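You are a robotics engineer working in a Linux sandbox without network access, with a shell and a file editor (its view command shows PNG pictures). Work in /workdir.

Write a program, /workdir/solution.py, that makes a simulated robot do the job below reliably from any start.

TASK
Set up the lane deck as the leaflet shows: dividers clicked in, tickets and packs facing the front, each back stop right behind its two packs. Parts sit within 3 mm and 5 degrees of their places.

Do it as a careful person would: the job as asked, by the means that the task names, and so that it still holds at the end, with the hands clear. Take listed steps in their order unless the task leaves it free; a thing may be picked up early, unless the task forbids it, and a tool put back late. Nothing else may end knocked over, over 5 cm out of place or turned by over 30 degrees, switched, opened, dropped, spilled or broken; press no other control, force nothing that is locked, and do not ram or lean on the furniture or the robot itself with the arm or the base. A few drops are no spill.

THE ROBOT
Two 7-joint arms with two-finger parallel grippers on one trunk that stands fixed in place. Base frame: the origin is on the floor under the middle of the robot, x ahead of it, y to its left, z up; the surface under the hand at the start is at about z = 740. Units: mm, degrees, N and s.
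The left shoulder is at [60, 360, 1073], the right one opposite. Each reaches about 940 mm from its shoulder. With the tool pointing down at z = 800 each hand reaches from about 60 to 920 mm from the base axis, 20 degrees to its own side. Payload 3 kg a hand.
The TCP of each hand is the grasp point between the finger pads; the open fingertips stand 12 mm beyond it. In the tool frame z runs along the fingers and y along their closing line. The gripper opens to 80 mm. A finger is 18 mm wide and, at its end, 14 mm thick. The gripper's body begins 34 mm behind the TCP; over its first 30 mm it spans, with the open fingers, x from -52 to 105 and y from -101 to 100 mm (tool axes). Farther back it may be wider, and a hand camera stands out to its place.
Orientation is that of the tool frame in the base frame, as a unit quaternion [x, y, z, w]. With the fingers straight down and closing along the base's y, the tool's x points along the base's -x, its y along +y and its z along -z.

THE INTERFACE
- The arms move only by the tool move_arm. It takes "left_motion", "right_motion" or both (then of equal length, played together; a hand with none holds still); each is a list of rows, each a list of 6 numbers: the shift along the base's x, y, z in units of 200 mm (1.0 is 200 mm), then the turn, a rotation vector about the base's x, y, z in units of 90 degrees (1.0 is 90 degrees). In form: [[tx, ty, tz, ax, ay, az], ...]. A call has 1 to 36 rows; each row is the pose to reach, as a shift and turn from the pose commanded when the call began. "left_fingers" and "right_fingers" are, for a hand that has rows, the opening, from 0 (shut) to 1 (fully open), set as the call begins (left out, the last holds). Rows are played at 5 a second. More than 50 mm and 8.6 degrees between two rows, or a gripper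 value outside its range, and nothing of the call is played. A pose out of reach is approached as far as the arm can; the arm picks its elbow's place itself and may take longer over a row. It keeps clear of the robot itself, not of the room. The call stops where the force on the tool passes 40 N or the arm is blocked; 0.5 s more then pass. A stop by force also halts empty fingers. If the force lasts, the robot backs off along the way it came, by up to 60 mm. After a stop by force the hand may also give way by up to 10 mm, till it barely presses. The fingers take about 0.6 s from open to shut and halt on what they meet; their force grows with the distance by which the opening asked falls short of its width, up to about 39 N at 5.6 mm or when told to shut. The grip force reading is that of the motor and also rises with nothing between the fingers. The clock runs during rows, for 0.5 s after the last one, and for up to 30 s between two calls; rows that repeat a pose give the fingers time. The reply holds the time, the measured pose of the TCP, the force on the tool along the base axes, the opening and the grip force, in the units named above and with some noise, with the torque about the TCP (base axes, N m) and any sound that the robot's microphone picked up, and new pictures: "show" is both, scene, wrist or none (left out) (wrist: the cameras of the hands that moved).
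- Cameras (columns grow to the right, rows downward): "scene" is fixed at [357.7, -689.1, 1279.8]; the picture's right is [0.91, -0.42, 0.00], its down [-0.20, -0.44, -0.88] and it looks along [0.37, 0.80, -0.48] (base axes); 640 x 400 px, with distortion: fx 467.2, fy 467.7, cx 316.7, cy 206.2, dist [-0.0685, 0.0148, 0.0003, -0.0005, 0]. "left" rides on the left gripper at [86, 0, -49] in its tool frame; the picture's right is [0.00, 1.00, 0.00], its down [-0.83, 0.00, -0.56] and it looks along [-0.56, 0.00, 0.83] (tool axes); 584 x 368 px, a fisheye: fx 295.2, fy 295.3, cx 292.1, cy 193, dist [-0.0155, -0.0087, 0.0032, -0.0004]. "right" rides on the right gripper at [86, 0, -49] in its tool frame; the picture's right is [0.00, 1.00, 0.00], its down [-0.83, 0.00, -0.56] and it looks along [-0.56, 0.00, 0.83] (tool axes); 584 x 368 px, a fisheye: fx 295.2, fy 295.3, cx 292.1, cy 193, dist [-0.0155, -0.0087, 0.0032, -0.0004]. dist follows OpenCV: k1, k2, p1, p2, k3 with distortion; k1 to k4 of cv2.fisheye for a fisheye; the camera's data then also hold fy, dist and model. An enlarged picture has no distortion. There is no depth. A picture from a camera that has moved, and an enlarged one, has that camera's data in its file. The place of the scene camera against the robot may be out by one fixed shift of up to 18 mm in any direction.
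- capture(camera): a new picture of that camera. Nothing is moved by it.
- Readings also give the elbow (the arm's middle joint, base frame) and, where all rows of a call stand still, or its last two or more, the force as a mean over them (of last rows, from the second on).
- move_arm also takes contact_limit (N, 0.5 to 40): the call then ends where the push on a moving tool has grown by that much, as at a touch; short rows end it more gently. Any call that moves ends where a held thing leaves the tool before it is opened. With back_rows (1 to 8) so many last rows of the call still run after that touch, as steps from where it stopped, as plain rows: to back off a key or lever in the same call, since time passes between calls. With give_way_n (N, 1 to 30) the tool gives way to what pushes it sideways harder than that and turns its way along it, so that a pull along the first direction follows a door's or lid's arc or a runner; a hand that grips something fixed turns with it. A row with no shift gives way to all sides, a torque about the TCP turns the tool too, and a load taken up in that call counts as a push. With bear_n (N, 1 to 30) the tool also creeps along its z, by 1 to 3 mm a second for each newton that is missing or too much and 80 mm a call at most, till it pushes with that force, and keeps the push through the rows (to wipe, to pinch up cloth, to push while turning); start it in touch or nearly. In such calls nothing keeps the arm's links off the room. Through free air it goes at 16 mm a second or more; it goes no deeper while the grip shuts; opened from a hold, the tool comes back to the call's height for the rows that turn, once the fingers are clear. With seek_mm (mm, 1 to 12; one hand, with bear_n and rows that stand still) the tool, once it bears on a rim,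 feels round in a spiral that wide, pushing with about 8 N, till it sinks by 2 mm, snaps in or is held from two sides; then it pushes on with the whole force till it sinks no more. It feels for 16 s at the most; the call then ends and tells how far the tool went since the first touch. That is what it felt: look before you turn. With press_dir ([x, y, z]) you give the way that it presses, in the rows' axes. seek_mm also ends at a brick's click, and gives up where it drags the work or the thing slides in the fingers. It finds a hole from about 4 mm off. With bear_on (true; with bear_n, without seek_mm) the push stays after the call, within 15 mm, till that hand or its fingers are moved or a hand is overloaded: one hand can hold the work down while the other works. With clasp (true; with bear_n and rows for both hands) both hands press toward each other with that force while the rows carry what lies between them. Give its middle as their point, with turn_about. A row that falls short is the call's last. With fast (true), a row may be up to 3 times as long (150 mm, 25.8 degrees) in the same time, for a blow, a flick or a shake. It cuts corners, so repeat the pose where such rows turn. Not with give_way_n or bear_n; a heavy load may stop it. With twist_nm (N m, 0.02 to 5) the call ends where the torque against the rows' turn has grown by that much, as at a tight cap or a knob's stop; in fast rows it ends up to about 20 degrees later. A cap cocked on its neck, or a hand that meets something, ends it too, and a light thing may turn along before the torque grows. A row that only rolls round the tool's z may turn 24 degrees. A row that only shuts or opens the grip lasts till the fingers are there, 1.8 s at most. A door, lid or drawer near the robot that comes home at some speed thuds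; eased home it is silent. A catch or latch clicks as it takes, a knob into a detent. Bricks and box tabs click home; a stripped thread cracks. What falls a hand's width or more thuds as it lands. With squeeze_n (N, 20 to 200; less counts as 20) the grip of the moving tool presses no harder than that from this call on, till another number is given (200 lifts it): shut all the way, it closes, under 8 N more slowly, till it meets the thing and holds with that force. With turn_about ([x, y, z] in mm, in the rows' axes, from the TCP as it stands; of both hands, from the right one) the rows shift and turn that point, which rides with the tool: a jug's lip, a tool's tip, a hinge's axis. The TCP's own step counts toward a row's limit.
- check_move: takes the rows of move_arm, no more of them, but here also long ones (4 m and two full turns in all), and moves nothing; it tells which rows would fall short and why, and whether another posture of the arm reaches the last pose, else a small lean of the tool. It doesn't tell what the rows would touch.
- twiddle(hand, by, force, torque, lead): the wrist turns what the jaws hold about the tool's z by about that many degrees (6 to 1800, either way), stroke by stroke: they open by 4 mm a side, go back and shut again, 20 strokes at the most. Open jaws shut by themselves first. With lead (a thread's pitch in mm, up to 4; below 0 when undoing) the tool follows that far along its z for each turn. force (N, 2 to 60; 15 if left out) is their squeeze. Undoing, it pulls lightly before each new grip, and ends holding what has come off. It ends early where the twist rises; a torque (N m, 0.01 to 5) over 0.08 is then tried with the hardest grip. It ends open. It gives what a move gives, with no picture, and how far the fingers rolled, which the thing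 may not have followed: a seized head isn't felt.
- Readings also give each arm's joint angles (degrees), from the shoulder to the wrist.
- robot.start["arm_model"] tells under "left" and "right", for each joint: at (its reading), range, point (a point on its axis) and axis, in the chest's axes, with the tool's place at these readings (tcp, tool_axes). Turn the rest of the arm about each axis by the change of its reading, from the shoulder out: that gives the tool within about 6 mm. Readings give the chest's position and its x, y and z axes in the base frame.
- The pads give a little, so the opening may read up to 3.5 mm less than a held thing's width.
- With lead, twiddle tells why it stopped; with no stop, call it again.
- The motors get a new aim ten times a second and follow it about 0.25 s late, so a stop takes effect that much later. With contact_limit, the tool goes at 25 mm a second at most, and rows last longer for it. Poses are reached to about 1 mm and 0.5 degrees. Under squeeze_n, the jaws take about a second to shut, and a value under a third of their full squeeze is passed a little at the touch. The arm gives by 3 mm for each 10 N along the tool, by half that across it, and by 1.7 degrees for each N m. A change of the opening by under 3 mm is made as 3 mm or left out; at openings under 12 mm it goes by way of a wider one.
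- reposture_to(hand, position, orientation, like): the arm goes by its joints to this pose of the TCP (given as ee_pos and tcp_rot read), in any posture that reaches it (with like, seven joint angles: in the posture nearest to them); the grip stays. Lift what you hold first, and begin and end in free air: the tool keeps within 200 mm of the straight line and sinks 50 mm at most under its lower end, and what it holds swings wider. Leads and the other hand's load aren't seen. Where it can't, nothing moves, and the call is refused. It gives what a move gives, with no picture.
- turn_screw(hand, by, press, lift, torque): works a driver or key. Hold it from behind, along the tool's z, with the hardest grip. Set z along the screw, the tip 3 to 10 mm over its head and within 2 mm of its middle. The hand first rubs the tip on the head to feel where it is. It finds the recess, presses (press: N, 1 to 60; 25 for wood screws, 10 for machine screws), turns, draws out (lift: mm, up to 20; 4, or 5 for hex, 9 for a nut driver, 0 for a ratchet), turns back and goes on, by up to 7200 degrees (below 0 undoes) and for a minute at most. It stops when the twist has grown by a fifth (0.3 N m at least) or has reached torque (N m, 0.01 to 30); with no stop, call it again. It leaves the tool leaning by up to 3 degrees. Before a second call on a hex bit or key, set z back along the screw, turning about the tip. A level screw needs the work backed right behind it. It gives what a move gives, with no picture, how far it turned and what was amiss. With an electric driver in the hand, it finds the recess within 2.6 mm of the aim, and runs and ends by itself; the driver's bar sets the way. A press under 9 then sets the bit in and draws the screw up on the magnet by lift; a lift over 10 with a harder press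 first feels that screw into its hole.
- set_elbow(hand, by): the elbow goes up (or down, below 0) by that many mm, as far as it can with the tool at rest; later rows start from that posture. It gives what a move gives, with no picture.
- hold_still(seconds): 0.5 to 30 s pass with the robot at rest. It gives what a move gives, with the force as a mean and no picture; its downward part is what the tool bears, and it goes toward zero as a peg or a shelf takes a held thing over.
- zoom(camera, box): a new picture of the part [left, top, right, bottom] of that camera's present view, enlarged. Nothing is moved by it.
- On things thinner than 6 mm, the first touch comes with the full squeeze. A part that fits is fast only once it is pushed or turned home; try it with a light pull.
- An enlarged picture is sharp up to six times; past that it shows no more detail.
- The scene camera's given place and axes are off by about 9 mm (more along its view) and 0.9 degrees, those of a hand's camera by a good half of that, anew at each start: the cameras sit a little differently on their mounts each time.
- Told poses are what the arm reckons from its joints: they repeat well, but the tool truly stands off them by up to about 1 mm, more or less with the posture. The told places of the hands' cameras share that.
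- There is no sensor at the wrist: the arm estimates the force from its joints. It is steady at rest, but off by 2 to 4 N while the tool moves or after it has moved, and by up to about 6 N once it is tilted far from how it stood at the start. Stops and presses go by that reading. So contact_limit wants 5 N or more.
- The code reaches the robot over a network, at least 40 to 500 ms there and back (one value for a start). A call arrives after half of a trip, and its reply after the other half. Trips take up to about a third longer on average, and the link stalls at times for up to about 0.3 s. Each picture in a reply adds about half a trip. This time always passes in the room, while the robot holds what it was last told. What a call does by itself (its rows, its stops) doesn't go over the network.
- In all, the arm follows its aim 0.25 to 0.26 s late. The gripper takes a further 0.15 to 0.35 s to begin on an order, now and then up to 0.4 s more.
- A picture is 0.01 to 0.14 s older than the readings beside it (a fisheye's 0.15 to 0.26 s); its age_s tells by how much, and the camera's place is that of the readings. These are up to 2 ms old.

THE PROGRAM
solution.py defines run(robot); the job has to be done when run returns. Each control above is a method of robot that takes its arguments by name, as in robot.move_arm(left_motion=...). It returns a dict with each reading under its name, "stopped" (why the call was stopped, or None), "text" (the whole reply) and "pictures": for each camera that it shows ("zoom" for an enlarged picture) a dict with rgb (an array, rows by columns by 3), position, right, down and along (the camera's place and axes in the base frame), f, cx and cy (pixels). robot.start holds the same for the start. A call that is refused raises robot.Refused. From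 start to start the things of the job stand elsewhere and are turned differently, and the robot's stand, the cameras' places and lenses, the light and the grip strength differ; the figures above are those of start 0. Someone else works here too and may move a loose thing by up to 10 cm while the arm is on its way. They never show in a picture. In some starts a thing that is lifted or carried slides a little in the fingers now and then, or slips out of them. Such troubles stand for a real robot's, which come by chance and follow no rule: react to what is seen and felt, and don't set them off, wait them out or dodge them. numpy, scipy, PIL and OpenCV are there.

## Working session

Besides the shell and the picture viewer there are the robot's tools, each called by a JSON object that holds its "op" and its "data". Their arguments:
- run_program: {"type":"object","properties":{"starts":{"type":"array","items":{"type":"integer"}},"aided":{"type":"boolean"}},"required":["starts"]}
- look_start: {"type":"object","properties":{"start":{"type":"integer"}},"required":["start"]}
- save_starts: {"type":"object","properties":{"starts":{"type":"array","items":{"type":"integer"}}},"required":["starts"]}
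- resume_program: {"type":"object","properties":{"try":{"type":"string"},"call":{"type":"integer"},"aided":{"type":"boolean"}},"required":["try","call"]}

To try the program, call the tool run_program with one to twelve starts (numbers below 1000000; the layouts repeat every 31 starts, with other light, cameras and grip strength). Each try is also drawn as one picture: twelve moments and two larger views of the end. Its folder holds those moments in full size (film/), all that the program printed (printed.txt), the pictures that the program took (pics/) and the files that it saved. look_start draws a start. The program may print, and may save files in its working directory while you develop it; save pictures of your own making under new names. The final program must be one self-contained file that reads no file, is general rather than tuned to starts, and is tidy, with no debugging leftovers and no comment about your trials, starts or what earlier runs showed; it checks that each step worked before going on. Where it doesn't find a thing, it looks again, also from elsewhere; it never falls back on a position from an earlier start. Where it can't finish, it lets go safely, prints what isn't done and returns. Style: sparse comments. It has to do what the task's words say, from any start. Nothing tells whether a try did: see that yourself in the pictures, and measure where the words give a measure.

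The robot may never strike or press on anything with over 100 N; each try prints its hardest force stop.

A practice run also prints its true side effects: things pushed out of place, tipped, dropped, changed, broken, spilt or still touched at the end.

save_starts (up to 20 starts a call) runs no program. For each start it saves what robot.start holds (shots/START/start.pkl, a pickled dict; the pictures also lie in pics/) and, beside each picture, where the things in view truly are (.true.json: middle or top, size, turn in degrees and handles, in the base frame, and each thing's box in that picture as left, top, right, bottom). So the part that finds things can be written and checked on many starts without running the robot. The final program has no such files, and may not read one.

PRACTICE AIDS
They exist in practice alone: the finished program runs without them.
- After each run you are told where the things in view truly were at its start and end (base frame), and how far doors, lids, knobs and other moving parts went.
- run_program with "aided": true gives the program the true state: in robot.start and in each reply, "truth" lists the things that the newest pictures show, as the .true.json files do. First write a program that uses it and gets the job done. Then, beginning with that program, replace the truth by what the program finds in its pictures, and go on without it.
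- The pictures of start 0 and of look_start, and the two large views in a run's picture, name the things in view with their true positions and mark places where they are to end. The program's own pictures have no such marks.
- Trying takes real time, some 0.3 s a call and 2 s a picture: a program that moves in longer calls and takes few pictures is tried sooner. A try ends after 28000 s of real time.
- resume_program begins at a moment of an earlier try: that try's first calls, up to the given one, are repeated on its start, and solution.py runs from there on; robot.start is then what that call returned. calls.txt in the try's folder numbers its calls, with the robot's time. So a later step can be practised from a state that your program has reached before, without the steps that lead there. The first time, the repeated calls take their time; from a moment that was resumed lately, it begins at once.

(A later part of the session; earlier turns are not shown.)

```bash
cd /workdir && cat src/b2_view.py src/b3_search.py | head -c 29900
```

```text
# ---------------------------------------------------------------- seeing

# Hue from, hue to, least and most saturation.
TINTS = {"blue": (208, 247, 0.33, 1.0), "violet": (249, 300, 0.25, 1.0), "green": (80, 160, 0.24, 1.0),
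         "orange": (8, 31, 0.36, 1.0), "wood": (27.5, 44, 0.25, 0.66)}


def smoothed(picture):
    return cv2.GaussianBlur(picture["rgb"].astype(np.float32), (0, 0), 0.7)


def white_balance(picture):
    """The gains that turn the table, which fills most of the picture, grey."""
    rgb = smoothed(picture).reshape(-1, 3)
    rgb = rgb[(rgb.max(1) > 25) & (rgb.max(1) < 250)]
    return 1.0 / np.median(rgb / rgb.mean(1, keepdims=True), axis=0)


class Thing:
    """odds: what speaks for each of its flips, against the way round that it is taken to be.

    place: where it sits as it should. fast: a knock can't shift it from there. checked: it has had a close look.
    """

    def __init__(self, kind, colour, pose, odds=(0.0, 0.0, 0.0, 0.0)):
        self.kind, self.colour, self.pose, self.odds = kind, colour, pose, odds
        self.place, self.fast, self.checked = None, False, False

    @property
    def sort(self):
        return self.kind, self.colour

    @property
    def sure(self):
        return not self.kind.prints or max(self.odds[1:]) < -0.25

    @property
    def tint(self):
        return "deep orange" if self.kind is FENCE and self.colour == "orange" else self.colour

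    @property
    def solid(self):
        return POUCHES[self.colour] if self.kind is PACK else self.kind.shape, self.pose

    @property
    def bulk(self):
        return self.kind.bulk, self.pose

    @property
    def middle(self):
        return carry(self.pose, self.kind.shape.middle)

    @property
    def upright(self):
        return self.pose[2, 2] > 0.9

    def corners(self, margin=0.0):
        points = carry(self.pose, self.kind.shape.corners)
        return (points[:, None] + box(*[(-margin, margin)] * 3)).reshape(-1, 3)

    def moved(self, pose):
        return Thing(self.kind, self.colour, pose, self.odds)

    def flips(self):
        """The thing, and the three half turns of it that fill the same room."""
        middle = shift(*self.kind.shape.middle)
        return [self.moved(self.pose @ middle @ turn(*axis) @ inv(middle))
                for axis in ((0, 0, 0), (0, 0, 180), (180, 0, 0), (0, 180, 0))]

    def ways(self):
        """The half turns that count as the same."""
        return self.flips()[:2] if self.kind is STOP else [self]

    def stood(self):
        """The same, set straight on its foot if it leans only a little."""
        if self.pose[2, 2] < 0.99:
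            return self
        return self.moved(shift(*self.pose[:3, 3]) @ turn(z=heading(self.pose[:, 0])))

    def clamped(self):
        """Of a thing given in the tool frame: the same, squarely between the pads."""
        side = self.pose[:3, np.abs(self.pose[1, :3]).argmax()]
        thing = self.moved(turn(*np.degrees(np.cross(side, np.sign(side[1]) * Y))) @ self.pose)
        return self.moved(shift(y=-thing.middle[1]) @ thing.pose)

    def lowered(self, floor):
        return self.moved(shift(z=floor - self.corners()[:, 2].min()) @ self.pose)

    def __str__(self):
        return f"{self.colour} {self.kind.name}" if self.colour in LANES else self.kind.name


class View:
    """A picture from a hand's camera; hands lists the grippers' solids at that moment."""

    def __init__(self, picture, hand, hands=()):
        self.picture, self.hand, self.hands = picture, hand, list(hands)
        self.told = told_pose(picture)
        self.nudge = np.zeros(6)
        self.size = np.array(picture["rgb"].shape[1::-1])
        self.rgb = smoothed(picture) * hand.gains
        self.masks = {}

    @property
    def pose(self):
        return self.told @ twist(self.hand.skew + self.nudge)

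    def project(self, points):
        return lens(self.picture, carry(inv(self.pose), points))

    def shows(self, points, border=3.0):
        uv = self.project(points)
        inside = ((uv > border) & (uv < self.size - 1 - border)).all(-1)
        ahead = unit(carry(inv(self.pose), points))[..., 2]
        return inside & (ahead > (0.56 if self.picture.get("model") == "fisheye" else 0.2))

    def sample(self, image, points):
        uv = self.project(points).astype(np.float32)
        flat = uv.reshape(len(uv), -1, 2)
        values = cv2.remap(image, flat[..., 0], flat[..., 1], cv2.INTER_LINEAR, borderMode=cv2.BORDER_REPLICATE)
        return values.reshape(uv.shape[:-1] + image.shape[2:])

    def scale(self, points):
        """Pixels for each mm at these points."""
        local = carry(inv(self.pose), points)
        far = np.linalg.norm(local, axis=-1) if self.picture.get("model") == "fisheye" else local[..., 2]
        return self.picture["f"] / np.maximum(far, 10.0)

    def facing(self, thing):
        """How squarely a thing's back (1) or front (-1) faces the camera."""
        return unit(self.pose[:3, 3] - thing.middle) @ thing.pose[:3, 1]

    def hidden(self, points, solids, grown=1.0):
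        return hidden(self.pose[:3, 3], points, [*solids, *self.hands], grown)

    def mask(self, tint):
        if tint not in self.masks:
            h, s, v = cv2.split(cv2.cvtColor(self.rgb / 255, cv2.COLOR_RGB2HSV))
            if tint == "white":
                floor = cv2.medianBlur(cv2.resize(np.uint8(np.clip(v, 0, 1) * 255), None, fx=0.25, fy=0.25), 45)
                found = (s < 0.2) & (v * 255 > 1.13 * cv2.resize(floor, tuple(self.size)))
            elif tint == "pale":
                found = s < 0.25
            elif tint == "deep orange":
                found = (self.mask("orange") > 0) & (h < 22.5 + 9.0 * s)
            else:
                low, high, pale, deep = TINTS[tint]
                found = (h > low) & (h < high) & (s > pale) & (s <= deep) & (s * v > 0.045)
            self.masks[tint] = found.astype(np.float32)
        return self.masks[tint]

    def paint(self, solid):
        image = np.zeros(self.size[::-1], np.uint8)
        shape, pose = solid
        for number, piece in enumerate(shape.pieces):
            points = carry(pose, np.vstack([piece, shape.point[shape.piece == number]]))
            if carry(inv(self.pose), points)[:, 2].min() > 10.0:
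                uv = np.clip(self.project(points), -2e3, 2e3)
                cv2.fillConvexPoly(image, cv2.convexHull(np.int32(uv * 8)), 1, shift=3)
        return image > 0

    def edges(self, points, runs, outs, reach, tint):
        """Seeks the picture's edges beside model edges.

        Gives for each the normal of the plane through the camera and the edge found (camera axes),
        whether one was found, and whether the tint covers both sides, which hides it.
        """
        across = unit(np.cross(runs, points - self.pose[:3, 3]))
        across *= np.where((across * outs).sum(1) < 0, -1.0, 1.0)[:, None]
        scale = self.scale(points)
        pitch = np.maximum(reach / 16.0, 0.35 / scale)
        steps = np.arange(-24, 25)[None, :] * pitch[:, None]
        grid = (points[:, None, None] + steps[:, :, None, None] * across[:, None, None]
                + np.linspace(-0.4, 0.4, 5)[None, None, :, None] * runs[:, None, None])
        blur = max(1.0, 0.8 / np.median(pitch * scale))
        slope = gaussian_filter1d(self.sample(self.rgb, grid).mean(2), blur, axis=1, order=1)
        strength = slope.mean(2) if tint == "hole" else np.sqrt((slope ** 2).mean(2))
        score, merged = strength * blur / 1.5, np.zeros(len(points), bool)
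        if tint not in (None, "hole"):
            share = self.sample(self.mask(tint), grid).mean(2)
            fall = -gaussian_filter1d(share, 2 * blur, axis=1, order=1) * 5 * blur
            score = 2.5 * score * np.clip(fall, 0, 1) * (fall > 0.3)
            merged = share[:, 16:40].mean(1) > 0.9
        limit = np.maximum(reach, 2.5 / scale)[:, None]
        score = np.where(np.abs(steps) <= limit, score * (1 - 0.4 * (steps / limit) ** 2), 0.0)
        rows = np.arange(len(points))
        best = score[:, 3:-3].argmax(1) + 3
        found = score[rows, best] > 1.0
        best += strength[rows[:, None], best[:, None] + np.arange(-2, 3)].argmax(1) - 2
        a, b, c = (strength[rows, best + k] for k in (-1, 0, 1))
        found &= (b >= a) & (b >= c)
        offset = steps[rows, best] + pitch * np.clip(0.5 * (a - c) / (a - 2 * b + c - 1e-9), -1, 1)
        back = inv(self.pose)
        normal = unit(np.cross(runs @ back[:3, :3].T, carry(back, points + offset[:, None] * across)))
        return normal, found, merged


def outline(view, thing, solids, creases=False):
    """The model edges of a thing that should show in a view."""
    shape, pose = thing.solid
    eye = carry(inv(pose), view.pose[:3, 3])
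    sight = unit(eye - shape.point)
    one, other = (sight * shape.one).sum(1), (sight * shape.other).sum(1)
    keep = (one > 0) != (other > 0)
    if creases:
        keep |= (one > 0.15) & (other > 0.15) & ((shape.one * shape.other).sum(1) < 0.5)
    keep &= np.linalg.norm(np.cross(unit(shape.run), sight), axis=1) > 0.25
    x, y, z = shape.point.T
    for side, left, right, low, high in thing.kind.prints if thing.kind is PACK else ():
        keep &= ~((y / side > 0.5) & (x > left - 6) & (x < right + 6) & (z > low - 2) & (z < high + 2))
    index = np.nonzero(keep)[0]
    index = index[~shape.crossed(eye, shape.point[index], 2.0, 0.05, shape.piece[index])]
    points = carry(pose, shape.point[index])
    return index[view.shows(points) & ~view.hidden(points, solids)]


def measure(thing, views, solids, reach, tint):
    """For each view: model points, planes that they should lie in, spread, and edges in view."""
    shape, turned = thing.solid[0], thing.pose[:3, :3].T
    rough = np.where(shape.piece == 1, min(thing.kind.rough, 0.4), thing.kind.rough)
    marks = []
    for view in views:
        index = outline(view, thing, solids, creases=tint is None)
        if len(index):
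            points = carry(thing.pose, shape.point[index])
            outs = (shape.one[index] + shape.other[index]) @ turned
            normal, found, merged = view.edges(points, shape.run[index] @ turned, outs, reach, tint)
            spread = np.hypot(rough[index], 0.4 / view.scale(points))
            marks.append((inv(view.pose), shape.point[index][found], normal[found], spread[found],
                          (found | ~merged).sum()))
    return marks


def misfit(marks, pose):
    return np.concatenate([np.zeros(0)] + [(carry(back @ pose, points) * normal).sum(1) / spread
                                           for back, points, normal, spread, _ in marks])


def fit(thing, views, freedom, reaches, solids=(), pivot=None):
    """Fits a thing's outline to the views; gives it, and the share of its outline that matches.

    freedom: spread of shifts and turns along the axes of pivot (by default, the base's at its middle).
    A plate that stands in a slot may always lean.
    """
    tint = None if thing.kind is STOP else thing.tint
    if pivot is None and thing.kind in (FENCE, STOP) and thing.upright:
        pivot, freedom = thing.stood().pose @ shift(z=5.0), np.maximum(freedom, (0, 0, 0, 3.0, 0, 0))
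    pivot = shift(*thing.middle) if pivot is None else pivot
    local, freedom = inv(pivot) @ thing.pose, np.array(freedom, float)
    x, marks = np.zeros(6), []
    for reach in reaches:
        marks = measure(thing, views, solids, reach, tint)
        if sum(len(mark[1]) for mark in marks) < 6:
            return thing, 0.0
        loose = max(1.0, reach / (8 * np.median(np.concatenate([mark[3] for mark in marks]))))
        x = solve(lambda v: (misfit(marks, pivot @ twist(v) @ local) / loose, 2 * v / freedom), x, 1)
        thing = thing.moved(pivot @ twist(x) @ local)
    matched = np.exp(-0.5 * (misfit(marks, thing.pose) / 3.0) ** 2).sum()
    return thing, matched / max(sum(mark[4] for mark in marks), 15)


def spot(views, pose, marks, span, yaws, solids=(), rises=(0.0,)):
    """Slides and turns a pattern of dark-to-light edges over its plane; gives the best pose and its match."""
    cell, best = 2.0, (0.0, pose)
    n = (np.array(span) / cell).astype(int)
    sides = [np.rint((marks[:, :2] + side * 2.0 * marks[:, 6:8]) / cell).astype(int) for side in (-1, 1)]
    edge = np.abs(sides).max((0, 1))
    xs, ys = (np.arange(-m, m + 1) * cell for m in n + edge)
    lights = [np.log(view.rgb.mean(2) + 8) for view in views]
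    free = [~view.hidden(carry(pose, marks[:, :3]), solids) if solids else np.ones(len(marks), bool) for view in views]
    for yaw, rise in product(yaws, rises):
        plane, score = pose @ shift(z=rise) @ turn(z=yaw), np.zeros(2 * n + 1, np.float32)
        for z in np.unique(marks[:, 2]):
            cells = carry(plane, np.stack(np.meshgrid(xs, ys, [z], indexing="ij"), -1)[:, :, 0])
            for view, light, usable in zip(views, lights, free):
                plan = np.where(view.shows(cells), view.sample(light, cells), np.nan)
                for k in np.nonzero(usable & (marks[:, 2] == z))[0]:
                    dark, bright = (plan[i:i + len(score), j:j + score.shape[1]]
                                    for i, j in (side[k] + edge for side in sides))
                    score += np.fmin(np.fmax(bright - dark, 0.0), 0.25)
        match = score.max() / (0.25 * max(np.sum(free), 10))
        if match > best[0]:
            best = (match, plane @ shift(*(np.unravel_index(score.argmax(), score.shape) - n) * cell))
    return best[1], best[0]


def rim_marks(view, deck, reach, solids, anchors=()):
    """Deck points found in a view, the planes that they should lie in, their spread, and the edges in view.

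    Besides the holes' rims these are the outlines of anchors, the places where dividers sit fast.
    """
    fast = [place.moved(deck @ place.pose) for place in anchors]
    marks, count = [(np.zeros((0, 3)), np.zeros((0, 3)), np.zeros(0))], 0
    for place, thing in zip(anchors, fast):
        screens = [*solids, (DECK, deck), *(other.solid for other in fast if other is not thing)]
        for _, points, normal, spread, shown in measure(thing, [view], screens, reach, thing.tint):
            marks.append((carry(place.pose, points[::3]), normal[::3], 1.5 * spread[::3]))
            count += (shown + 2) // 3
    points = carry(deck, RIMS[:, :3])
    rims = RIMS[view.shows(points) & ~view.hidden(points, [*solids, *(thing.solid for thing in fast)], 2.0)]
    if len(rims):
        points, turned = carry(deck, rims[:, :3]), deck[:3, :3].T
        normal, found, _ = view.edges(points, rims[:, 3:6] @ turned, rims[:, 6:9] @ turned, reach, "hole")
        marks.append((rims[found, :3], normal[found], np.hypot(0.15, 0.3 / view.scale(points[found]))))
    return *map(np.concatenate, zip(*marks)), count + len(rims)


def rim_misfit(camera, deck, marks):
    return (carry(inv(camera) @ deck, marks[0]) * marks[1]).sum(1) / marks[2]


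SKEW = np.array([8.0, 8.0, 16.0, 1.0, 1.0, 1.0])
WOBBLE = np.array([0.3, 0.3, 0.3, 0.05, 0.05, 0.05])


def register(views, deck, reaches, solids=(), anchors=(), loose=(3.0, 3.0, 0.01, 1.0), wobble=WOBBLE, hands=()):
    """Fits the deck's pose, each view's own small error and, for the given hands, the camera's mounting.

    Gives the deck's pose and the share of the rims in view that match.
    """
    first = 4 + 6 * len(hands)
    spread = np.r_[loose, np.tile(SKEW, len(hands)), np.tile(wobble, len(views))]
    x = np.r_[np.zeros(4), np.ravel([hand.skew for hand in hands]), np.ravel([view.nudge for view in views])]

    def apply(v):
        for hand, skew in zip(hands, v[4:first].reshape(-1, 6)):
            hand.skew = skew
        for view, nudge in zip(views, v[first:].reshape(-1, 6)):
            view.nudge = nudge
        return deck @ shift(*v[:3]) @ turn(z=v[3])

    def errors(v):
        pose = apply(v)
        return np.concatenate([rim_misfit(view.pose, pose, mark) for view, mark in zip(views, marks)])

    for reach in reaches:
        pose = apply(x)
        marks = [rim_marks(view, pose, reach, solids, anchors) for view in views]
        x = solve(lambda v: (errors(v) / max(1.0, reach / 1.2), 2 * v / spread), x, 2)
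    return apply(x), (np.abs(errors(x)) < 3.5).sum() / max(sum(mark[3] for mark in marks), 20)


def calibrate(views, deck):
    """Finds the deck's pose together with the mounting errors of the cameras that took the views."""
    good = []
    for view in views:
        seen = spot([view], deck, RIMS, (60, 60), np.arange(-4.5, 5, 1.5), rises=range(-28, 29, 7))[0]
        error = inv(view.pose) @ deck @ inv(seen) @ view.pose
        view.nudge = np.r_[error[:3, 3], rotvec(error)]
        if register([view], deck, (4, 2.5, 1.5, 1.2), loose=[0.01] * 4, wobble=3 * SKEW)[1] > 0.75:
            good.append(view)
    hands = list({view.hand for view in views})
    if any(sum(view.hand is hand for view in good) < 3 for hand in hands):
        raise Trouble("the deck's holes do not show in the pictures")
    return register(good, deck, (1.2, 1.2), loose=(30.0, 30.0, 0.7, 10.0), hands=hands)[0]


# ---------------------------------------------------------------- searching

LEVEL = (12.0, 12.0, 0.01, 0.01, 0.01, 12.0)
FREE = (12.0, 12.0, 12.0, 15.0, 15.0, 15.0)
# Ways in which a thing may have come to lean in its place.
KNOCKS = ([turn(x=angle) for angle in (-30, -15, 0, 15, 30)]
          + [shift(-angle / 2.5, 0, abs(angle) / 5) @ turn(y=angle) for angle in (-36, -24, -12, 12, 24, 36)]
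          + [shift(0, y, 10) @ turn(x=angle) for y, angle in ((0, 0), (0, -15), (15, 15), (30, 30), (15, -15))])


def distances(mask):
    return cv2.distanceTransform(np.uint8(~mask), cv2.DIST_L2, 3)


def opened(mask, reach):
    """A mask without its thin strokes."""
    return distances(distances(~mask) > reach) <= reach


def best_views(thing, views):
    """The views that show a thing, without the distant ones."""
    views = sorted((view for view in views if view.shows(thing.corners()).mean() > 0.5),
                   key=lambda view: -view.scale(thing.middle))
    return views[:3] + [view for view in views[3:] if view.scale(thing.middle) > 0.8 * views[0].scale(thing.middle)]


def patches(view, thing, scale):
    """Where a thing's tint shows, with the prints on it filled in."""
    mask = view.mask(thing.tint) > 0
    return mask | ~opened(~mask, thing.kind.bridge * scale) if thing.kind.bridge else mask


def filled(thing, views, solids):
    """The share of a thing's body that shows its tint; a stop need only be pale."""
    points, shown = carry(thing.pose, thing.kind.probes + thing.kind.shape.middle), []
    for view in views:
        mask = view.mask("pale") if thing.kind is STOP else patches(view, thing, view.scale(thing.middle))
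        shown += list(view.sample(np.float32(mask), points)[view.shows(points) & ~view.hidden(points, solids)])
    return sum(shown) / max(len(shown), 4 + 4 * len(views))


def print_match(thing, views, solids):
    """How well the white prints lie where they should, from -1 to 1."""
    kind, total, weights = thing.kind, 0.0, 0.0
    x, z = np.mgrid[-18:18.1:2.0, 0.2 * kind.height:0.82 * kind.height:2.0].reshape(2, -1)
    for view in views if kind.prints else ():
        facing = view.facing(thing)
        y = np.sign(facing) * abs(kind.prints[0][0])
        points = carry(thing.pose, np.c_[x, np.full(len(x), y), z])
        seen = view.shows(points) & ~view.hidden(points, solids)
        due = np.any([(side == y) & (x >= a) & (x <= b) & (z >= c) & (z <= d) for side, a, b, c, d in kind.prints], 0)
        plain = view.sample(np.float32(opened(view.mask(thing.colour) > 0, 0.9 * view.scale(thing.middle))), points)
        weight = max(abs(facing) - 0.25, 0.0) ** 2 * min(view.scale(thing.middle), 1.5) * seen / len(x)
        total += weight @ (2 * np.abs(plain - due) - 1)
        weights += weight.sum()
    return total / max(weights, 0.05)


def corner_match(thing, views, solids):
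    """Whether the fuller of a divider's top corners is at its front, from -1 to 1."""
    points = carry(thing.pose, [(-54.7, 0, 47), (54.7, 0, 47)])
    votes = [view.sample(view.mask(thing.tint), points) @ (1, -1) for view in views
             if abs(view.facing(thing)) > 0.45 and view.scale(thing.middle) > 0.9
             and view.shows(points).all() and not view.hidden(points, solids).any()]
    return sum(votes) / max(len(votes), 1)


def fit_any_way(thing, views, freedom, reaches, solids, pivot=None):
    """As fit, for that half turn of the thing which these views and the earlier ones speak for."""
    fits = [fit(flip, views, freedom, reaches, solids, pivot) for flip in thing.flips()]
    standing = 0.0 if pivot is not None else 0.1 if thing.kind is PACK else 0.3
    weight, match = (0.35, corner_match) if thing.kind is DIVIDER else (1.0, print_match)
    odds = np.add(thing.odds, [support + weight * match(flip, views, solids) + standing * flip.upright
                               for flip, support in fits])
    best = odds.argmax()
    thing, support = fits[best]
    thing.odds = np.maximum(odds - odds[best], -0.6)[np.arange(4) ^ best]
    return thing, support


def best_fit(fitter, guesses, views, freedom, reaches, solids, pivot=None):
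    """Fits the first guess, and the others too if it matches only in part; one that hides itself can't win."""
    def rated(guess):
        thing, support = fitter(guess, views, freedom, reaches, solids, pivot)
        return thing, support, (support - 0.33) * sum(len(outline(view, thing, solids)) for view in views)

    first = rated(guesses[0])
    if first[1] > 0.85 or len(guesses) == 1:
        return first[:2]
    other = max(map(rated, guesses[1:]), key=lambda entry: entry[2])
    return (other if other[1] > first[1] + 0.1 and other[2] > first[2] else first)[:2]


def overlap(one, other):
    points = carry(inv(other.pose) @ one.pose, one.kind.probes + one.kind.shape.middle)
    return (other.kind.shape.depth(points) < 1.0).mean() > 0.2


def alike(one, other):
    turned = np.abs(np.diag(inv(one.pose) @ other.pose)).min() < np.cos(np.radians(5.0))
    return np.linalg.norm(one.middle - other.middle) < 3.5 and not turned


def embedded(thing, solids):
    """Whether a thing lies deeper in the solids than their slots and the rough models account for."""
    core = min(shape.depth(carry(inv(pose), [thing.middle]))[0] for shape, pose in solids)
    return core < -2.5 or clearance(thing.solid, solids) < (-7.5 if thing.kind is PACK else -11.0)


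class Hull:
    """For each cell of a box of room, how well all views agree that a tint is there."""

    CELL = 4.0

    def __init__(self, views, low, high, leaflet):
        self.views, self.low, self.blind = views, np.array(low, float), [leaflet.solid]
        axes = [np.arange(a, b, self.CELL, dtype=np.float32) for a, b in zip(low, high)]
        cells = np.stack(np.meshgrid(*axes, indexing="ij"), -1)
        self.shape = cells.shape[:3]
        cells = cells.reshape(len(cells), -1, 3)
        self.maps = [np.where(view.shows(cells)[..., None], view.project(cells), -9).astype(np.float32)
                     for view in views]
        self.count = np.maximum(2.0, sum(uv[..., 0] > 0 for uv in self.maps))

    def agreement(self, sample, known):
        total = 0.0
        for view, uv in zip(self.views, self.maps):
            scale = view.scale(view.pose[:3, 3] + view.pose[:3, 2] * (TABLE_Z - view.pose[2, 3]) / view.pose[2, 2])
            image = np.float32(np.clip(1.0 - distances(patches(view, sample, scale)) / (3.0 * scale), -2.0, 1.0))
            for other in ("blue", *LANES):
                image[(view.mask(other) > 0) & (image < -0.3)] = -0.3
            for solid in [thing.solid for thing in known] + view.hands + self.blind * (sample.colour == "white"):
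                image[view.paint(solid)] = 0.0
            total = total + cv2.remap(image, uv, None, cv2.INTER_LINEAR)
        return (total / self.count).reshape(self.shape).astype(np.float32)

    def guesses(self, sample, known, floor, most):
        """Poses that lie within the tint: resting on the floor, or any at all if floor is None."""
        kind, volume = sample.kind, self.agreement(sample, known)
        if floor is None:
            turns = [turn(z=yaw) @ turn(x=roll) @ turn(y=pitch) for roll in range(0, 180, 15)
                     for yaw in range(0, 180, 12) for pitch in range(0, 180, 30)]
        else:
            turns = [turn(z=yaw) @ turn(x=roll) for roll in kind.rests for yaw in range(0, 180, 5)]
        margin = int(np.linalg.norm(kind.probes, axis=1).max() / self.CELL) + 2
        padded = np.pad(volume, margin, constant_values=-1.0)
        padded[:, :, margin - 1] = padded[:, :, margin]
        strides = np.array(padded.strides) // padded.itemsize
        cells = np.argwhere(volume > max(0.25, np.partition(volume.ravel(), -4000)[-4000] if floor is None else 0))
        found = []
        for T in turns:
            pose, some = T @ shift(*-kind.shape.middle), cells
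            if floor is not None:
                pose = sample.moved(pose).lowered(floor).pose
                some = cells[cells[:, 2] == round((carry(pose, kind.shape.middle)[2] - self.low[2]) / self.CELL)]
            steps = np.rint(carry(T, kind.probes) / self.CELL).astype(int) @ strides
            score = padded.ravel()[((some + margin) @ strides)[:, None] + steps].mean(1)
            found += [(score[i], self.low + some[i] * self.CELL, T, pose)
                      for i in np.argsort(-score)[:3 if floor is None else 40]]
        chosen = []
        for score, middle, T, pose in sorted(found, key=lambda entry: -entry[0]):
            if score < 0.15 or len(chosen) == most:
                break
            if all(np.linalg.norm(middle - at) > (50 if kind is RACK else 14) or np.abs(np.diag(T.T @ U)).min() < 0.94
                   for at, U, _ in chosen):
                chosen.append((middle, T, sample.moved(shift(*middle * [1, 1, floor is None]) @ pose)))
        return [thing for _, _, thing in chosen]

    def seek(self, sample, known, fixed, wanted, floors, hints=()):
        """Finds up to the wanted number of things like the sample, besides the known ones.

        fixed: solids that may hide them. floors: heights that they may rest on, or None for any pose.
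        hints: where they may be leaning.
        """
        found = []
        while len(found) < wanted:
            solids = [thing.solid for thing in known + found] + fixed
            most = 4 + 3 * (wanted - len(found))
            guesses = [(guess, FREE if floor is None else LEVEL) for floor in floors
                       for guess in self.guesses(sample, known + found, floor, 20 if floor is None else most)]
            guesses += [(sample.moved(hint.pose @ lean), FREE) for hint in hints for lean in KNOCKS]
            if sample.kind is STOP and None in floors:
                ridges = self.guesses(Thing(RIDGE, sample.colour, None), known + found, TABLE_Z + 43.0, 3)
                guesses += [(sample.moved(way.pose @ shift(-42, 0, -20) @ turn(y=90)), LEVEL)
                            for ridge in ridges for way in ridge.flips()[:2]]
            tried = []
            for guess, freedom in guesses:
                views = best_views(guess, self.views)
                fitter = fit_any_way if sample.kind is PACK or sample.kind is DIVIDER and freedom is FREE else fit
                thing, support = fitter(guess, views, freedom, (8, 5, 3), solids)
                support *= filled(thing, views, solids)
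                if support > 0.3 and not embedded(thing, solids + KEEP_OUT + [TABLE]) and not (
                        freedom is FREE and any(way is LEVEL and alike(thing, other) for _, other, _, way in tried)):
                    tried.append((support + 0.08 * (freedom is LEVEL), thing, views, freedom))
            before = len(found)
            for rating, thing, views, freedom in sorted(tried, key=lambda entry: -entry[0]):
                if len(found) < wanted and not any(overlap(thing, other) for other in known + found):
                    if len(found) == before or rating > 0.7:
                        found.append(fit_any_way(thing, views, freedom, (4, 2), solids)[0])
            if len(found) == before:
                break
        return found
```

```bash
cd /workdir && cat src/b2_view.py src/b3_search.py | tail -c +29901; cat src/c_hand.py src/d_grips.py
```

```text
# ---------------------------------------------------------------- hands

UPPER_ARM, LOWER_ARM, ELBOW_KINK, WRIST_OFFSET, WRIST_BACK = 326.6, 392.8, 12.1, 88.0, 207.0
FOREARM = Shape(box((-55, 55), (-55, 55), (-55, 400)), step=25.0)


def forearm(wrist, elbow):
    along = unit(elbow - wrist)
    return FOREARM, frame(wrist, along, unit(np.cross(along, [0.1, 1, 0])))


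class Posture:
    """How an arm stands at a tool pose, with its elbow up.

    spare: how far it stays short of its full stretch. swivel, bend, roll: the wrist's three joints,
    the last from the middle of its range. margin: the least leeway in any of these.
    """

    def __init__(self, shoulder, T):
        z, flange = T[:3, 2], carry(T, [0, 0, -WRIST_BACK])
        way = flange - shoulder
        self.spare = UPPER_ARM + LOWER_ARM - np.hypot(np.linalg.norm(way - way @ z * z) - WRIST_OFFSET, way @ z)
        out = unit(way - way @ z * z)
        for _ in range(3):
            way = flange - WRIST_OFFSET * out - shoulder
            span, side = np.linalg.norm(way), unit(np.cross(Z, way))
            dip = np.arccos(np.clip((span ** 2 + LOWER_ARM ** 2 - UPPER_ARM ** 2) / (2 * span * LOWER_ARM), -1, 1))
            line, along = (np.cos(a) * way / span + np.sin(a) * np.cross(side, way / span)
                           for a in (dip, dip + np.radians(ELBOW_KINK)))
            out = unit(along - along @ z * z)
        self.forearm = forearm(flange, shoulder + way - LOWER_ARM * line)
        hinge = np.cross(out, z)
        self.swivel = heading([hinge @ side, np.cross(side, hinge) @ along])
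        self.bend = np.degrees(np.arccos(along @ z))
        self.roll = wrap(heading([-T[:3, 0] @ out, -T[:3, 0] @ hinge]) + 45.0 * np.sign(shoulder[1]))
        self.margin = min(self.spare - 10.0, 158.0 - abs(self.roll), 2.0 * (self.bend - 10.0), 125.0 - abs(self.swivel))


class Hand:
    """One arm with its gripper and camera. held: what it holds, with its pose in the tool frame."""

    def __init__(self, robot, side):
        self.robot, self.side = robot, side
        self.sign = 1.0 if side == "left" else -1.0
        self.snapped = False
        self.read(robot.start)
        self.optics = robot.start["pictures"][side]
        self.mount = inv(self.pose) @ told_pose(self.optics)
        self.skew, self.gains = np.zeros(6), white_balance(self.optics)
        self.shoulder = np.add(robot.start["chest position"], robot.start["arm_model"][side]["point"][0])
        self.home = tool((410, 470 * self.sign, 1050), -30 * self.sign)
        self.other = self.held = self.width = None

    def read(self, reply):
        self.reply = reply
        self.pose = shift(*reply[self.side + "_ee_pos"])
        self.pose[:3, :3] = Rotation.from_quat(reply[self.side + "_tcp_rot"]).as_matrix()
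        self.gap, self.joints = reply[self.side + "_finger_gap"], reply[self.side + "_joint angles"]
        self.force = reply[self.side + "_contact_force"]
        self.snapped |= "snap" in str(reply.get("heard"))

    @property
    def load(self):
        return self.held and self.held.moved(self.pose @ self.held.pose)

    @property
    def grip(self):
        return Grip(inv(self.held.pose), self.width)

    @property
    def solid(self):
        return gripper(round(self.gap)), self.pose

    @property
    def arm(self):
        return [self.solid, forearm(carry(self.pose, [0, 0, -WRIST_BACK]), np.array(self.reply[self.side + "_elbow"]))]

    def posture(self, T):
        return Posture(self.shoulder, T)

    def spare(self, T):
        return self.posture(T).spare

    def strain(self, *poses):
        """A penalty for poses near the arm's limits or far on the other arm's side; infinite beyond the limits."""
        arms = [self.posture(T) for T in poses]
        if min(arm.margin for arm in arms) <= 0:
            return np.inf
        across = max(0.0, -self.sign * poses[0][1, 3] - 170.0) / 20.0
        return across + max(max(0.0, 15.0 - arm.margin) / 8.0 + (abs(arm.roll) / 130.0) ** 3 for arm in arms)

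    def path(self, start, goal, step):
        """Poses along a straight line; the tool turns the way round that the wrist allows."""
        a, b = (heading([T[1, 1] - T[0, 0], -T[1, 0] - T[0, 1]]) for T in (start, goal))
        b = wrap(b, a + self.posture(goal).roll - self.posture(start).roll)
        lean_a, lean_b = rotvec(start @ inv(tool(0 * X, a))), rotvec(goal @ inv(tool(0 * X, b)))
        way = goal[:3, 3] - start[:3, 3]
        n = int(max(1, np.ceil(np.linalg.norm(way) / step),
                    np.ceil((abs(b - a) + np.linalg.norm(lean_b - lean_a)) / min(8.0, step / 3))))
        return [shift(*start[:3, 3] + s * way) @ turn(*lean_a + s * (lean_b - lean_a)) @ tool(0 * X, a + s * (b - a))
                for s in (np.r_[0.4 / n, np.arange(1, n) / n, 1 - 0.4 / n, 1.0] if n > 1 else [1.0])]

    def play(self, poses, opening=None, **options):
        """One call of move_arm; gives the reason why it stopped, if it did."""
        options[self.side + "_motion"] = [np.r_[(T[:3, 3] - self.pose[:3, 3]) / 200.0,
                                                rotvec(T @ inv(self.pose)) / 90.0].tolist() for T in poses]
        if opening is not None:
            options[self.side + "_fingers"] = float(np.clip(opening / 80.0, 0.0, 1.0))
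        self.read(self.robot.move_arm(**options))
        if self.held and ("left the tool" in (self.reply["stopped"] or "") or not self.grips(self.width)):
            lost, self.held = self.load, None
            raise Trouble(f"the {lost} slipped out of the {self.side} hand", lost.middle)
        return self.reply["stopped"]

    def move(self, *goals, step=40.0, **options):
        poses = []
        for goal in goals:
            poses += self.path(poses[-1] if poses else self.pose, goal, step) + [goal]
        while poses:
            n = 1
            while n < min(36, len(poses)) and apart(self.pose, poses[n])[1] < 130.0:
                n += 1
            stopped = self.play(poses[:n], **options)
            if stopped or apart(self.pose, poses[n - 1])[0] > 25.0:
                return stopped or "fell short"
            poses = poses[n:] and self.path(self.pose, poses[n], step) + poses[n + 1:]
        return None

    def lift_elbow(self):
        """The elbow sags sideways as the arm moves about; raising it keeps the shoulder off its limits."""
        before = np.inf
        while 15.0 < abs(self.joints[2]) < before - 5.0:
            before = abs(self.joints[2])
            self.read(self.robot.set_elbow(hand=self.side, by=300))

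    @property
    def wound(self):
        return abs(self.joints[2]) > 70.0 or abs(self.joints[4]) > 140.0 or self.joints[5] < 0.0

    def unwind(self):
        """Takes the hand up and, if a way is found, to its own side with the arm in its usual posture."""
        self.move(at_height(self.pose, max(self.pose[2, 3], TABLE_Z + 270.0)), step=28.0)
        goals = [self.home] + [tool((x, y * self.sign, 1080), 0.0) for x, y in ((540, 360), (540, 240), (460, 520))]
        for goal in goals if self.pose[2, 3] > TABLE_Z + 230.0 else ():
            with suppress(self.robot.Refused):
                return self.read(self.robot.reposture_to(
                    hand=self.side, position=goal[:3, 3].tolist(), like=self.robot.start[self.side + "_joint angles"],
                    orientation=Rotation.from_matrix(goal[:3, :3]).as_quat().tolist()))

    def creep(self, *goals, limit=8.0):
        """A slow move that ends at a touch; gives by how much it stayed short."""
        self.move(*goals, step=5.0, contact_limit=limit)
        return apart(self.pose, goals[-1])[0]

    def grips(self, width):
        return max(1.0, width - 4.5) < self.gap < width + 3.0

    def open(self, opening):
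        self.held = None
        for _ in range(3):
            if abs(self.gap - opening) > 2.0:
                self.play([self.pose] * 3, opening=opening, squeeze_n=200)

    def shut(self, squeeze):
        """Gives False if a stop by force halted the fingers."""
        if self.play([self.pose] * 6, opening=0.0, squeeze_n=squeeze):
            return False
        for _ in range(3):
            before = self.gap
            self.play([self.pose])
            if before - self.gap < 0.4:
                break
        return True

    def viewpoint(self, target, distance, yaw, slant):
        """Tool pose whose camera faces the target, slant degrees off the vertical."""
        along = (tool((0, 0, 0), 0.0) @ self.mount)[:3, 2]
        T = tool((0, 0, 0), yaw, np.degrees(np.arctan2(along[0], -along[2])) - slant)
        camera = T @ self.mount
        return shift(*(np.asarray(target) - distance * camera[:3, 2] - camera[:3, 3])) @ T

    def look(self, points=None):
        """A whole picture, or an enlarged one that takes in the given points."""
        if points is None:
            picture = self.robot.capture(camera=self.side)["pictures"][self.side]
        else:
            height, width = self.optics["rgb"].shape[:2]
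            uv = lens(self.optics, carry(inv(self.pose @ self.mount @ twist(self.skew)), points))
            low = np.clip(uv.min(0) - 6, 0, [width - 40, height - 40])
            high = np.clip(uv.max(0) + 6, low + 40, [width, height])
            picture = self.robot.zoom(camera=self.side, box=[int(v) for v in (*low, *high)])["pictures"]["zoom"]
        return View(picture, self, [self.solid, self.other.solid])


# ---------------------------------------------------------------- grips

class Grip:
    """A tool pose in a thing's frame, the width between the pads, and a penalty for awkwardness."""

    def __init__(self, pose, width, cost=0.0):
        self.pose, self.width, self.cost = pose, width, cost
        self.release = min(80, max(15, width + 7))
        self.openings = sorted({min(80, width + 28), min(80, width + 16), self.release}, reverse=True)


def grips(*rows):
    """Rows: closing line, width, where the fingers enter, their way in, depth, leans, penalty. All are mirrored."""
    found = {}
    for closing, width, entry, way, depth, leans, cost in rows:
        for mirror, sign, side, lean in product(box((1, -1), (1, -1), (1,)), (1, -1), (1, -1), leans):
            way_in = carry(turn(*(side * lean * closing)), way * mirror)
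            T = frame(entry * mirror + depth * way_in, way_in, sign * closing)
            found[tuple(T.round(2).ravel())] = Grip(T, width, cost + lean / 12.0)
    return sorted(found.values(), key=lambda grip: grip.cost)


LEANS = (0, 15, 30)
GRIPS = {
    DIVIDER: grips((Y, 3, (0, 0, 52), -Z, 11, LEANS, 0), (Y, 3, (26, 0, 52), -Z, 11, LEANS, 2),
                   (Y, 3, (58, 0, 26), -X, 11, LEANS, 4), (Z, 52, (28, 0, 26), Y, 0, LEANS, 3),
                   (Z, 52, (0, 0, 26), Y, 0, LEANS, 6)),
    FENCE: grips((Y, 4, (0, 0, 40), -Z, 9, LEANS, 0), (Y, 4, (18, 0, 40), -Z, 9, LEANS, 2),
                 (Y, 4, (36, 0, 20), -X, 9, LEANS, 4), (Y, 4, (0, 0, 0), Z, 9, LEANS, 4),
                 (Z, 40, (22, 0, 20), Y, 0, LEANS, 3), (Z, 40, (0, 0, 20), Y, 0, LEANS, 6),
                 (X, 72, (0, 0, 12), Y, 0, LEANS, 5), (X, 72, (0, 0, 28), Y, 0, LEANS, 6)),
    STOP: grips((Y, 3, (0, 0, 84), -Z, 2.5, LEANS, 0), (X, 46, (0, 0, 84), -Z, 11, (10, 20, 28, 35), 3),
                (Y, 3, (23, 0, 45), -X, 9, LEANS, 4), (Y, 3, (0, 0, 0), Z, 12, LEANS, 4),
                (X, 46, (0, 0, 24), Y, 0, LEANS, 3), (X, 46, (0, 0, 42), Y, 0, LEANS, 5),
                (X, 46, (0, 0, 64), Y, 0, (*LEANS, 45), 6)),
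    PACK: grips((Y, 26, (0, 0, 56), -Z, 9, LEANS, 0), (Y, 26, (16, 0, 56), -Z, 9, LEANS, 2),
                (X, 72, (0, 0, 56), -Z, 12, (*LEANS, 45), 4), (Y, 26, (36, 0, 28), -X, 9, LEANS, 4),
                (Y, 26, (0, 0, 0), Z, 9, LEANS, 4), (Z, 56, (14, -13, 28), Y, 10, LEANS, 3),
                (X, 72, (0, -13, 22), Y, 10, LEANS, 5), (Z, 56, (36, 0, 28), -X, 9, LEANS, 6),
                (Y, 26, (0, 0, 56), -Z, -2, LEANS, 7), (X, 72, (0, 0, 56), -Z, -2, LEANS, 8),
                (X, 72, (0, 0, 0), Z, -2, LEANS, 8), (Y, 26, (36, 0, 28), -X, -2, LEANS, 8),
                (Z, 56, (36, 0, 28), -X, -2, LEANS, 8), (Z, 56, (20, -13, 28), Y, 10, LEANS, 5))}
PAD = np.mgrid[-8.5:9, 0:1, -6.5:TIP].reshape(3, -1).T
BACK_OFF = 70.0


def lowest(solid):
    return carry(solid[1], solid[0].corners)[:, 2].min()


def highest(solid):
    return carry(solid[1], solid[0].corners)[:, 2].max()


def stands(kind, grip):
    """Whether a thing held so can be set down upright on the table."""
    return 0 in kind.rests and grip.pose[2, 2] < -0.65 and lowest((gripper(grip.release), grip.pose)) > 4.0


def room_between(giving, taking):
    """The least room between two hands on one thing, from the one's coming to the other's leaving."""
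    if giving.pose[:3, 2] @ taking.pose[:3, 2] > 0.35:
        return 0.0
    one, other = gripper(giving.release), gripper(taking.openings[1])
    room = 10.0
    for a, b in ((0, 0), (0, -20), (-20, 0), (0, -45), (-45, 0)):
        if room > 0:
            room = clearance((one, giving.pose @ shift(z=a)), [(other, taking.pose @ shift(z=b))], room)
    return room


def meeting(giver, giving, taking):
    """The penalty, and the pose of a thing, for two grips on it to form a V in front of the robot."""
    left, right = (giving.pose, taking.pose)[::int(giver.sign)]
    across = unit((right - left)[:3, 2])
    up = 0.02 * left[:3, 0] - (left + right)[:3, 2]
    vee = inv(frame((left + right)[:3, 3] / 2, unit(up - up @ across * across), across))
    options = []
    for yaw in (0, -20, 20, -40, 40):
        pose = shift(490, 0, 840) @ turn(z=yaw) @ vee
        strain = sum(hand.strain(pose @ grip.pose, shift(z=60) @ pose @ grip.pose @ shift(z=-100))
                     for hand, grip in ((giver, giving), (giver.other, taking)))
        options.append((abs(yaw) / 40 + strain, pose))
    return min(options, key=lambda entry: entry[0])
```

```bash
cd /workdir && cat src/e_bench.py
```

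```text
# ---------------------------------------------------------------- the bench

def lane_places(kind, x, z):
    return [Thing(kind, "white" if kind is STOP else colour, shift(x, y, z) @ turn(z=-90))
            for colour, y in reversed(LANES.items())]


# The leaflet's steps; poses in the deck's frame.
STEPS = [[Thing(DIVIDER, "blue", shift(0, y, -10)) for y in GROOVES], lane_places(FENCE, FENCE_X, -10),
         lane_places(PACK, PACK_X[0], 0), lane_places(PACK, PACK_X[1], 0), lane_places(STOP, STOP_X, -10)]
PLACES = [place for step in STEPS for place in step]
# One sample of each sort of part.
SORTS = list({place.sort: place for place in PLACES}.values())
TIGHT = (1.5, 1.5, 0.01, 0.01, 0.01, 1.5)
NEAR = (3.0, 3.0, 0.01, 0.01, 0.01, 3.0)
SLIDES = (0, -12, 12, -24, 24, -36, 36)


def lane(place):
    """The places of the front pack, the rear pack and the stop in a place's lane."""
    return [home for step in STEPS[2:] for home in step if home.pose[1, 3] == place.pose[1, 3]]


class Bench:
    """What is known to be where."""

    def __init__(self, hands=()):
        self.deck = self.rack = self.leaflet = None
        self.things, self.hands = [], hands

    def solids(self, without=None, form="bulk"):
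        things = [thing for thing in (*self.things, self.rack, self.leaflet) if thing and thing is not without]
        return [getattr(thing, form) for thing in things] + [(DECK, self.deck)] * (self.deck is not None)

    def screens(self, without=None):
        """What may hide a thing from a camera."""
        return self.solids(without, "solid")

    def target(self, place):
        return place.moved(self.deck @ place.pose)

    def stock(self, sample):
        return [thing for thing in self.things if thing.sort == sample.sort]

    def missing(self, sample):
        known = self.things + [hand.held for hand in self.hands if hand.held]
        return sum(place.sort == sample.sort for place in PLACES) - sum(thing.sort == sample.sort for thing in known)

    def offset(self, thing, place):
        """A thing's shift from a place along the deck's axes, and its turn from it."""
        target = self.target(place)
        angle = min(apart(way.pose, target.pose)[1] for way in thing.ways())
        return (thing.middle - target.middle) @ self.deck[:3, :3], angle

    def seated(self, place):
        return any(thing.place is place for thing in self.things)

    def about(self, place):
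        """The thing that stands about in a place, if any."""
        for thing in self.stock(place):
            way, angle = self.offset(thing, place)
            if np.linalg.norm(way) < 11.0 and angle < 15.0:
                return thing
        return None

    def blocked(self, landing):
        return clearance(landing.bulk, [thing.solid for thing in self.things if not thing.place]) < -1.0

    def astray(self, thing, landings):
        """Whether a loose thing lies on the deck or in the way of others."""
        return not thing.place and (self.rides(thing) or clearance(thing.solid, [way.bulk for way in landings]) < -1.0)

    def racked(self):
        return [thing for thing in self.things if self.rack and thing.upright
                and RACK.shape.depth(carry(inv(self.rack.pose) @ thing.pose, [(0, 0, 2)]))[0] < 0]

    def rides(self, thing):
        x, y, z = carry(inv(self.deck), thing.middle)
        return abs(x) < 75 and abs(y) < 136 and z > 0

    def move_deck(self, pose):
        for thing in filter(self.rides, self.things):
            thing.pose = pose @ inv(self.deck) @ thing.pose
        self.deck = pose

    def track_deck(self, views, covers=(), spans=(0, 20)):
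        """Brings the deck's pose up to date, and the views into line with it."""
        anchors = [thing.place for thing in self.things if thing.place in STEPS[0]]
        for span in spans:
            guess = self.deck
            if span:
                screens = [*covers, *(thing.solid for thing in self.things)] * (span < 40)
                guess = spot(views, guess, RIMS, (span, span), np.linspace(-span, span, 11) / 5, screens)[0]
            riders = [thing.moved(guess @ inv(self.deck) @ thing.pose if self.rides(thing) else thing.pose).solid
                      for thing in self.things if thing.place not in anchors]
            pose, share = register(views, guess, (3.0, 2.0, 1.2), [*covers, *riders], anchors)
            if share > 0.55:
                return self.move_deck(pose)
            for view in views:
                view.nudge = np.zeros(6)
        raise Trouble("the deck does not show where it was", self.deck[:3, 3])

    def track_rack(self, views):
        """Brings the rack's pose up to date, with the parts that stand in it."""
        seen = self.match(self.rack, views, LEVEL, (12, 8, 5, 3, 2))
        if seen:
            self.move_rack(seen.pose)

    def move_rack(self, pose):
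        for thing in self.racked():
            thing.pose = pose @ inv(self.rack.pose) @ thing.pose
        self.rack.pose = pose

    def find_leaflet(self, views):
        guess = spot(views, shift(870, -150, TABLE_Z) @ turn(z=-90), LEAFLET_EDGE, (260, 130), np.arange(-24, 25, 2))[0]
        self.leaflet = fit(Thing(LEAFLET, None, guess), views, LEVEL, (14, 8, 4))[0]

    def match(self, thing, views, freedom=TIGHT, reaches=(6, 4, 2), slides=(0,), fitter=fit):
        """A thing as the views show it, if they show it about where it is thought to be."""
        screens = self.screens(thing)
        guesses = [thing.moved(thing.pose @ shift(x)) for x in slides]
        if thing.kind is STOP:
            guesses += [thing.moved(thing.stood().pose @ turn(x=lean)) for lean in (0, -2, 2, -4, 4) if thing.upright]
            reaches = (*reaches, 1.0)
        seen, support = best_fit(fitter, guesses, views, freedom, reaches, screens)
        body = filled(seen, views, screens)
        least = 0.35 if thing.kind is PACK and body > 0.7 else 0.5
        return seen if support > least and body > 0.3 else None

    def confirm(self, thing, *args):
        seen = self.match(thing, *args)
        if seen:
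            thing.pose, thing.odds = seen.pose, seen.odds
        return bool(seen)

    def borne_out(self, thing, views):
        screens = self.screens(thing)
        views = best_views(thing, [view for view in views if len(outline(view, thing, screens)) > 20])
        if thing.fast or len(views) < 2 or not thing.place and self.confirm(thing, views, LEVEL):
            return True
        return sum(bool(self.match(thing, [view])) for view in views) >= (1 if thing.place else 0.6 * len(views))

    def find_rack(self, hull):
        def parts(rack):
            return [Thing(FENCE if x < 0 else STOP, None, rack.pose @ shift(x, y, z)) for x, y, z in RACK_SLOTS]

        tried, before = [], self.rack
        for guess in hull.guesses(Thing(RACK, "wood", None), self.things, TABLE_Z, 5) + [before] * bool(before):
            for rack in guess.flips()[:2]:
                views = best_views(rack, hull.views)
                for reaches in ((16,), (10,), (5, 3)):
                    rack, support = fit(rack, views, LEVEL, reaches, [part.solid for part in parts(rack)])
                hint = sum(filled(Thing(FENCE, colour, part.pose), views, ())
                           for part in parts(rack)[:3] for colour in LANES)
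                if support > 0.5:
                    tried.append((support + hint + 0.3 * bool(before and apart(rack.pose, before.pose)[1] < 60),
                                  rack, views))
        if tried:
            _, self.rack, views = max(tried, key=lambda entry: entry[0])
            slots = [part for part in parts(self.rack) if not any(overlap(part, thing) for thing in self.things)]
            for slot in slots:
                screens = self.screens() + [part.solid for part in slots if part is not slot]
                options = []
                for sample in SORTS:
                    if sample.kind is slot.kind and self.missing(sample) > 0:
                        thing, support = fit(sample.moved(slot.pose), views, TIGHT, (3, 2), screens)
                        options.append((support * filled(thing, views, screens), thing))
                support, thing = max(options, key=lambda entry: entry[0], default=(0.0, None))
                if support > (0.5 if slot.kind is STOP else 0.25):
                    self.things.append(fit_any_way(thing, views, TIGHT, (4, 2), screens)[0])

    def take_stock(self, views, low, high, leaning, border=0.0):
        """Within an area, forgets the things that the views don't bear out and seeks all that are missing.

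        The search takes in a border, so that what lies across the area's edge is not forced into it.
        """
        def within(thing):
            return np.all((low < thing.middle[:2]) & (thing.middle[:2] < high))

        gone = []
        for thing in list(self.things):
            if within(thing) and not self.borne_out(thing, views):
                self.things.remove(thing)
                gone.append(thing)
        for thing in map(self.target, PLACES if leaning else ()):
            if self.missing(thing) > 0 and not any(overlap(thing, other) for other in self.things):
                there = self.confirm(thing, views, TIGHT, (6, 4, 2), (0,), fit_any_way)
                (self.things if there else gone).append(thing)
        hull = Hull(views, (*np.subtract(low, border), TABLE_Z + 2), (*np.add(high, border), TABLE_Z + 125),
                    self.leaflet)
        if any(self.missing(sample) for sample in SORTS if sample.kind in (FENCE, STOP)):
            self.find_rack(hull)
        floors = (TABLE_Z, TABLE_Z + RACK.height, self.deck[2, 3], None) if leaning else (TABLE_Z,)
        for sample in SORTS:
            fixed = [solid for solid in self.screens() if solid[0] in (DECK, RACK.shape, LEAFLET.shape)]
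            hints = [thing for thing in gone if thing.sort == sample.sort]
            found = hull.seek(sample, self.things, fixed, self.missing(sample), floors, hints)
            self.things += filter(within, found)

    def room(self, T, opening, solids, held=None, enough=30.0):
        room = clearance((gripper(round(opening)), T), solids, enough)
        return clearance((held.kind.bulk, T @ held.pose), solids, room) if held else room

    def surroundings(self, thing):
        """The solids that a thing may lie on, and those that stand round it."""
        beneath, around = [TABLE], list(KEEP_OUT)
        for solid, exact in zip(self.solids(thing), self.screens(thing)):
            if np.linalg.norm(solid[1][:3, 3] - thing.middle) < solid[0].radius + 300.0:
                solid = exact if thing.pose[2, 2] < 0.99 else solid
                (beneath if highest(solid) < thing.middle[2] + 3.0 else around).append(solid)
        return beneath, around

    def reach_for(self, thing, grip):
        """The tool pose that takes a resting thing, and the grip that results.

        The closing line is made level if it nearly is. At a thing that lies or leans, the fingertips stay
        out of what is beneath it, and go no deeper than there is room for.
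        """
        T = thing.stood().pose @ grip.pose
        if abs(T[2, 1]) < 0.18:
            closing = unit(T[:3, 1] * [1, 1, 0])
            T = frame(T[:3, 3], unit(np.cross(T[:3, 0], closing)), closing)
        back, (beneath, around) = 0.0, self.surroundings(thing)

        def free(more):
            return self.room(T @ shift(z=-back - more), grip.release, around, enough=1.5) > 1.2

        for _ in range(0 if thing.upright else 3):
            back += clearance((gripper(grip.release), T @ shift(z=-back)), beneath, 0.0) / T[2, 2]
        if thing.pose[2, 2] < 0.99 and not free(0.0) and free(9.0):
            back += next(filter(free, (3.0, 5.0, 7.0, 9.0)))
        taken = grip.pose @ shift(z=-back)
        covered = (thing.kind.bulk.depth(carry(taken, PAD)) < -0.75).sum()
        return T @ shift(z=-back), Grip(taken, grip.width, grip.cost + (40.0 / covered if covered > 6 else 50.0))

    def pick_cost(self, hand, thing, T, grip):
        """The penalty for taking a thing at this tool pose, and the widest opening that has room."""
        cost = hand.strain(T, T @ shift(z=-BACK_OFF), shift(z=45) @ T) + grip.cost
        beneath, around = self.surroundings(thing)
        if cost < 50 and self.room(T, max(0, grip.width - 3), around, enough=1.0) > 0.0:
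            for number, opening in enumerate(grip.openings):
                room = self.room(T, opening, around, enough=8.0)
                if room > 1.0 and self.room(T, opening, beneath, enough=0.0) > -1.5:
                    for U in (T @ shift(z=-25), T @ shift(z=-BACK_OFF), shift(z=45) @ T):
                        room = self.room(U, opening, around, enough=room)
                    if room > (3.0 if opening > grip.release else 1.0):
                        return cost + 0.5 * number + (8.0 - room) / 3.0, opening
        return np.inf, None

    def slides(self, thing):
        """The level shifts that a thing has room for, each with whether it then still lies on its support.

        On the deck the only way is along the lanes, towards their open ends.
        """
        beneath, around = self.surroundings(thing)
        under = [solid for solid in beneath[1:] if clearance(thing.bulk, [solid]) < 2.5]
        around += [solid for solid in beneath[1:] if highest(solid) > lowest(thing.bulk) + 6.0]
        in_lane = self.rides(thing) and carry(inv(self.deck), thing.middle)[0] > -55.0
        leeway = min(clearance(thing.bulk, around) - 1.0, 0.0)
        for angle in range(0, 360, 360 if in_lane else 30):
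            way = turn(z=heading(self.deck[:, 0]) + angle)[:3, 0]
            for length in range(5, 141, 5):
                moved = thing.moved(shift(*length * way) @ thing.pose)
                if clearance(moved.bulk, around) < leeway - 3.0 * in_lane or moved.middle[0] < 400.0:
                    break
                foot = [[*moved.middle[:2], lowest(thing.bulk) - 6.0]]
                overhang = min((shape.depth(carry(inv(pose), foot))[0] for shape, pose in under), default=-99.0)
                if length % (10 if in_lane else 25) == 0 and not -4.0 < overhang < 10.0:
                    yield length * way, overhang < 0.0

    def put_cost(self, hand, thing, grip):
        """The penalty for setting a thing down at its pose with this grip."""
        T = thing.pose @ grip.pose
        cost = hand.strain(T, shift(z=75) @ T) if T[2, 2] < -0.65 else np.inf
        if cost < np.inf:
            solids = self.solids() + KEEP_OUT + [TABLE]
            if min(self.room(U, grip.release, solids, enough=2.0)
                   for U in (T, shift(z=20) @ T, T @ shift(z=-25))) < 0.4:
                return np.inf
        return cost
```

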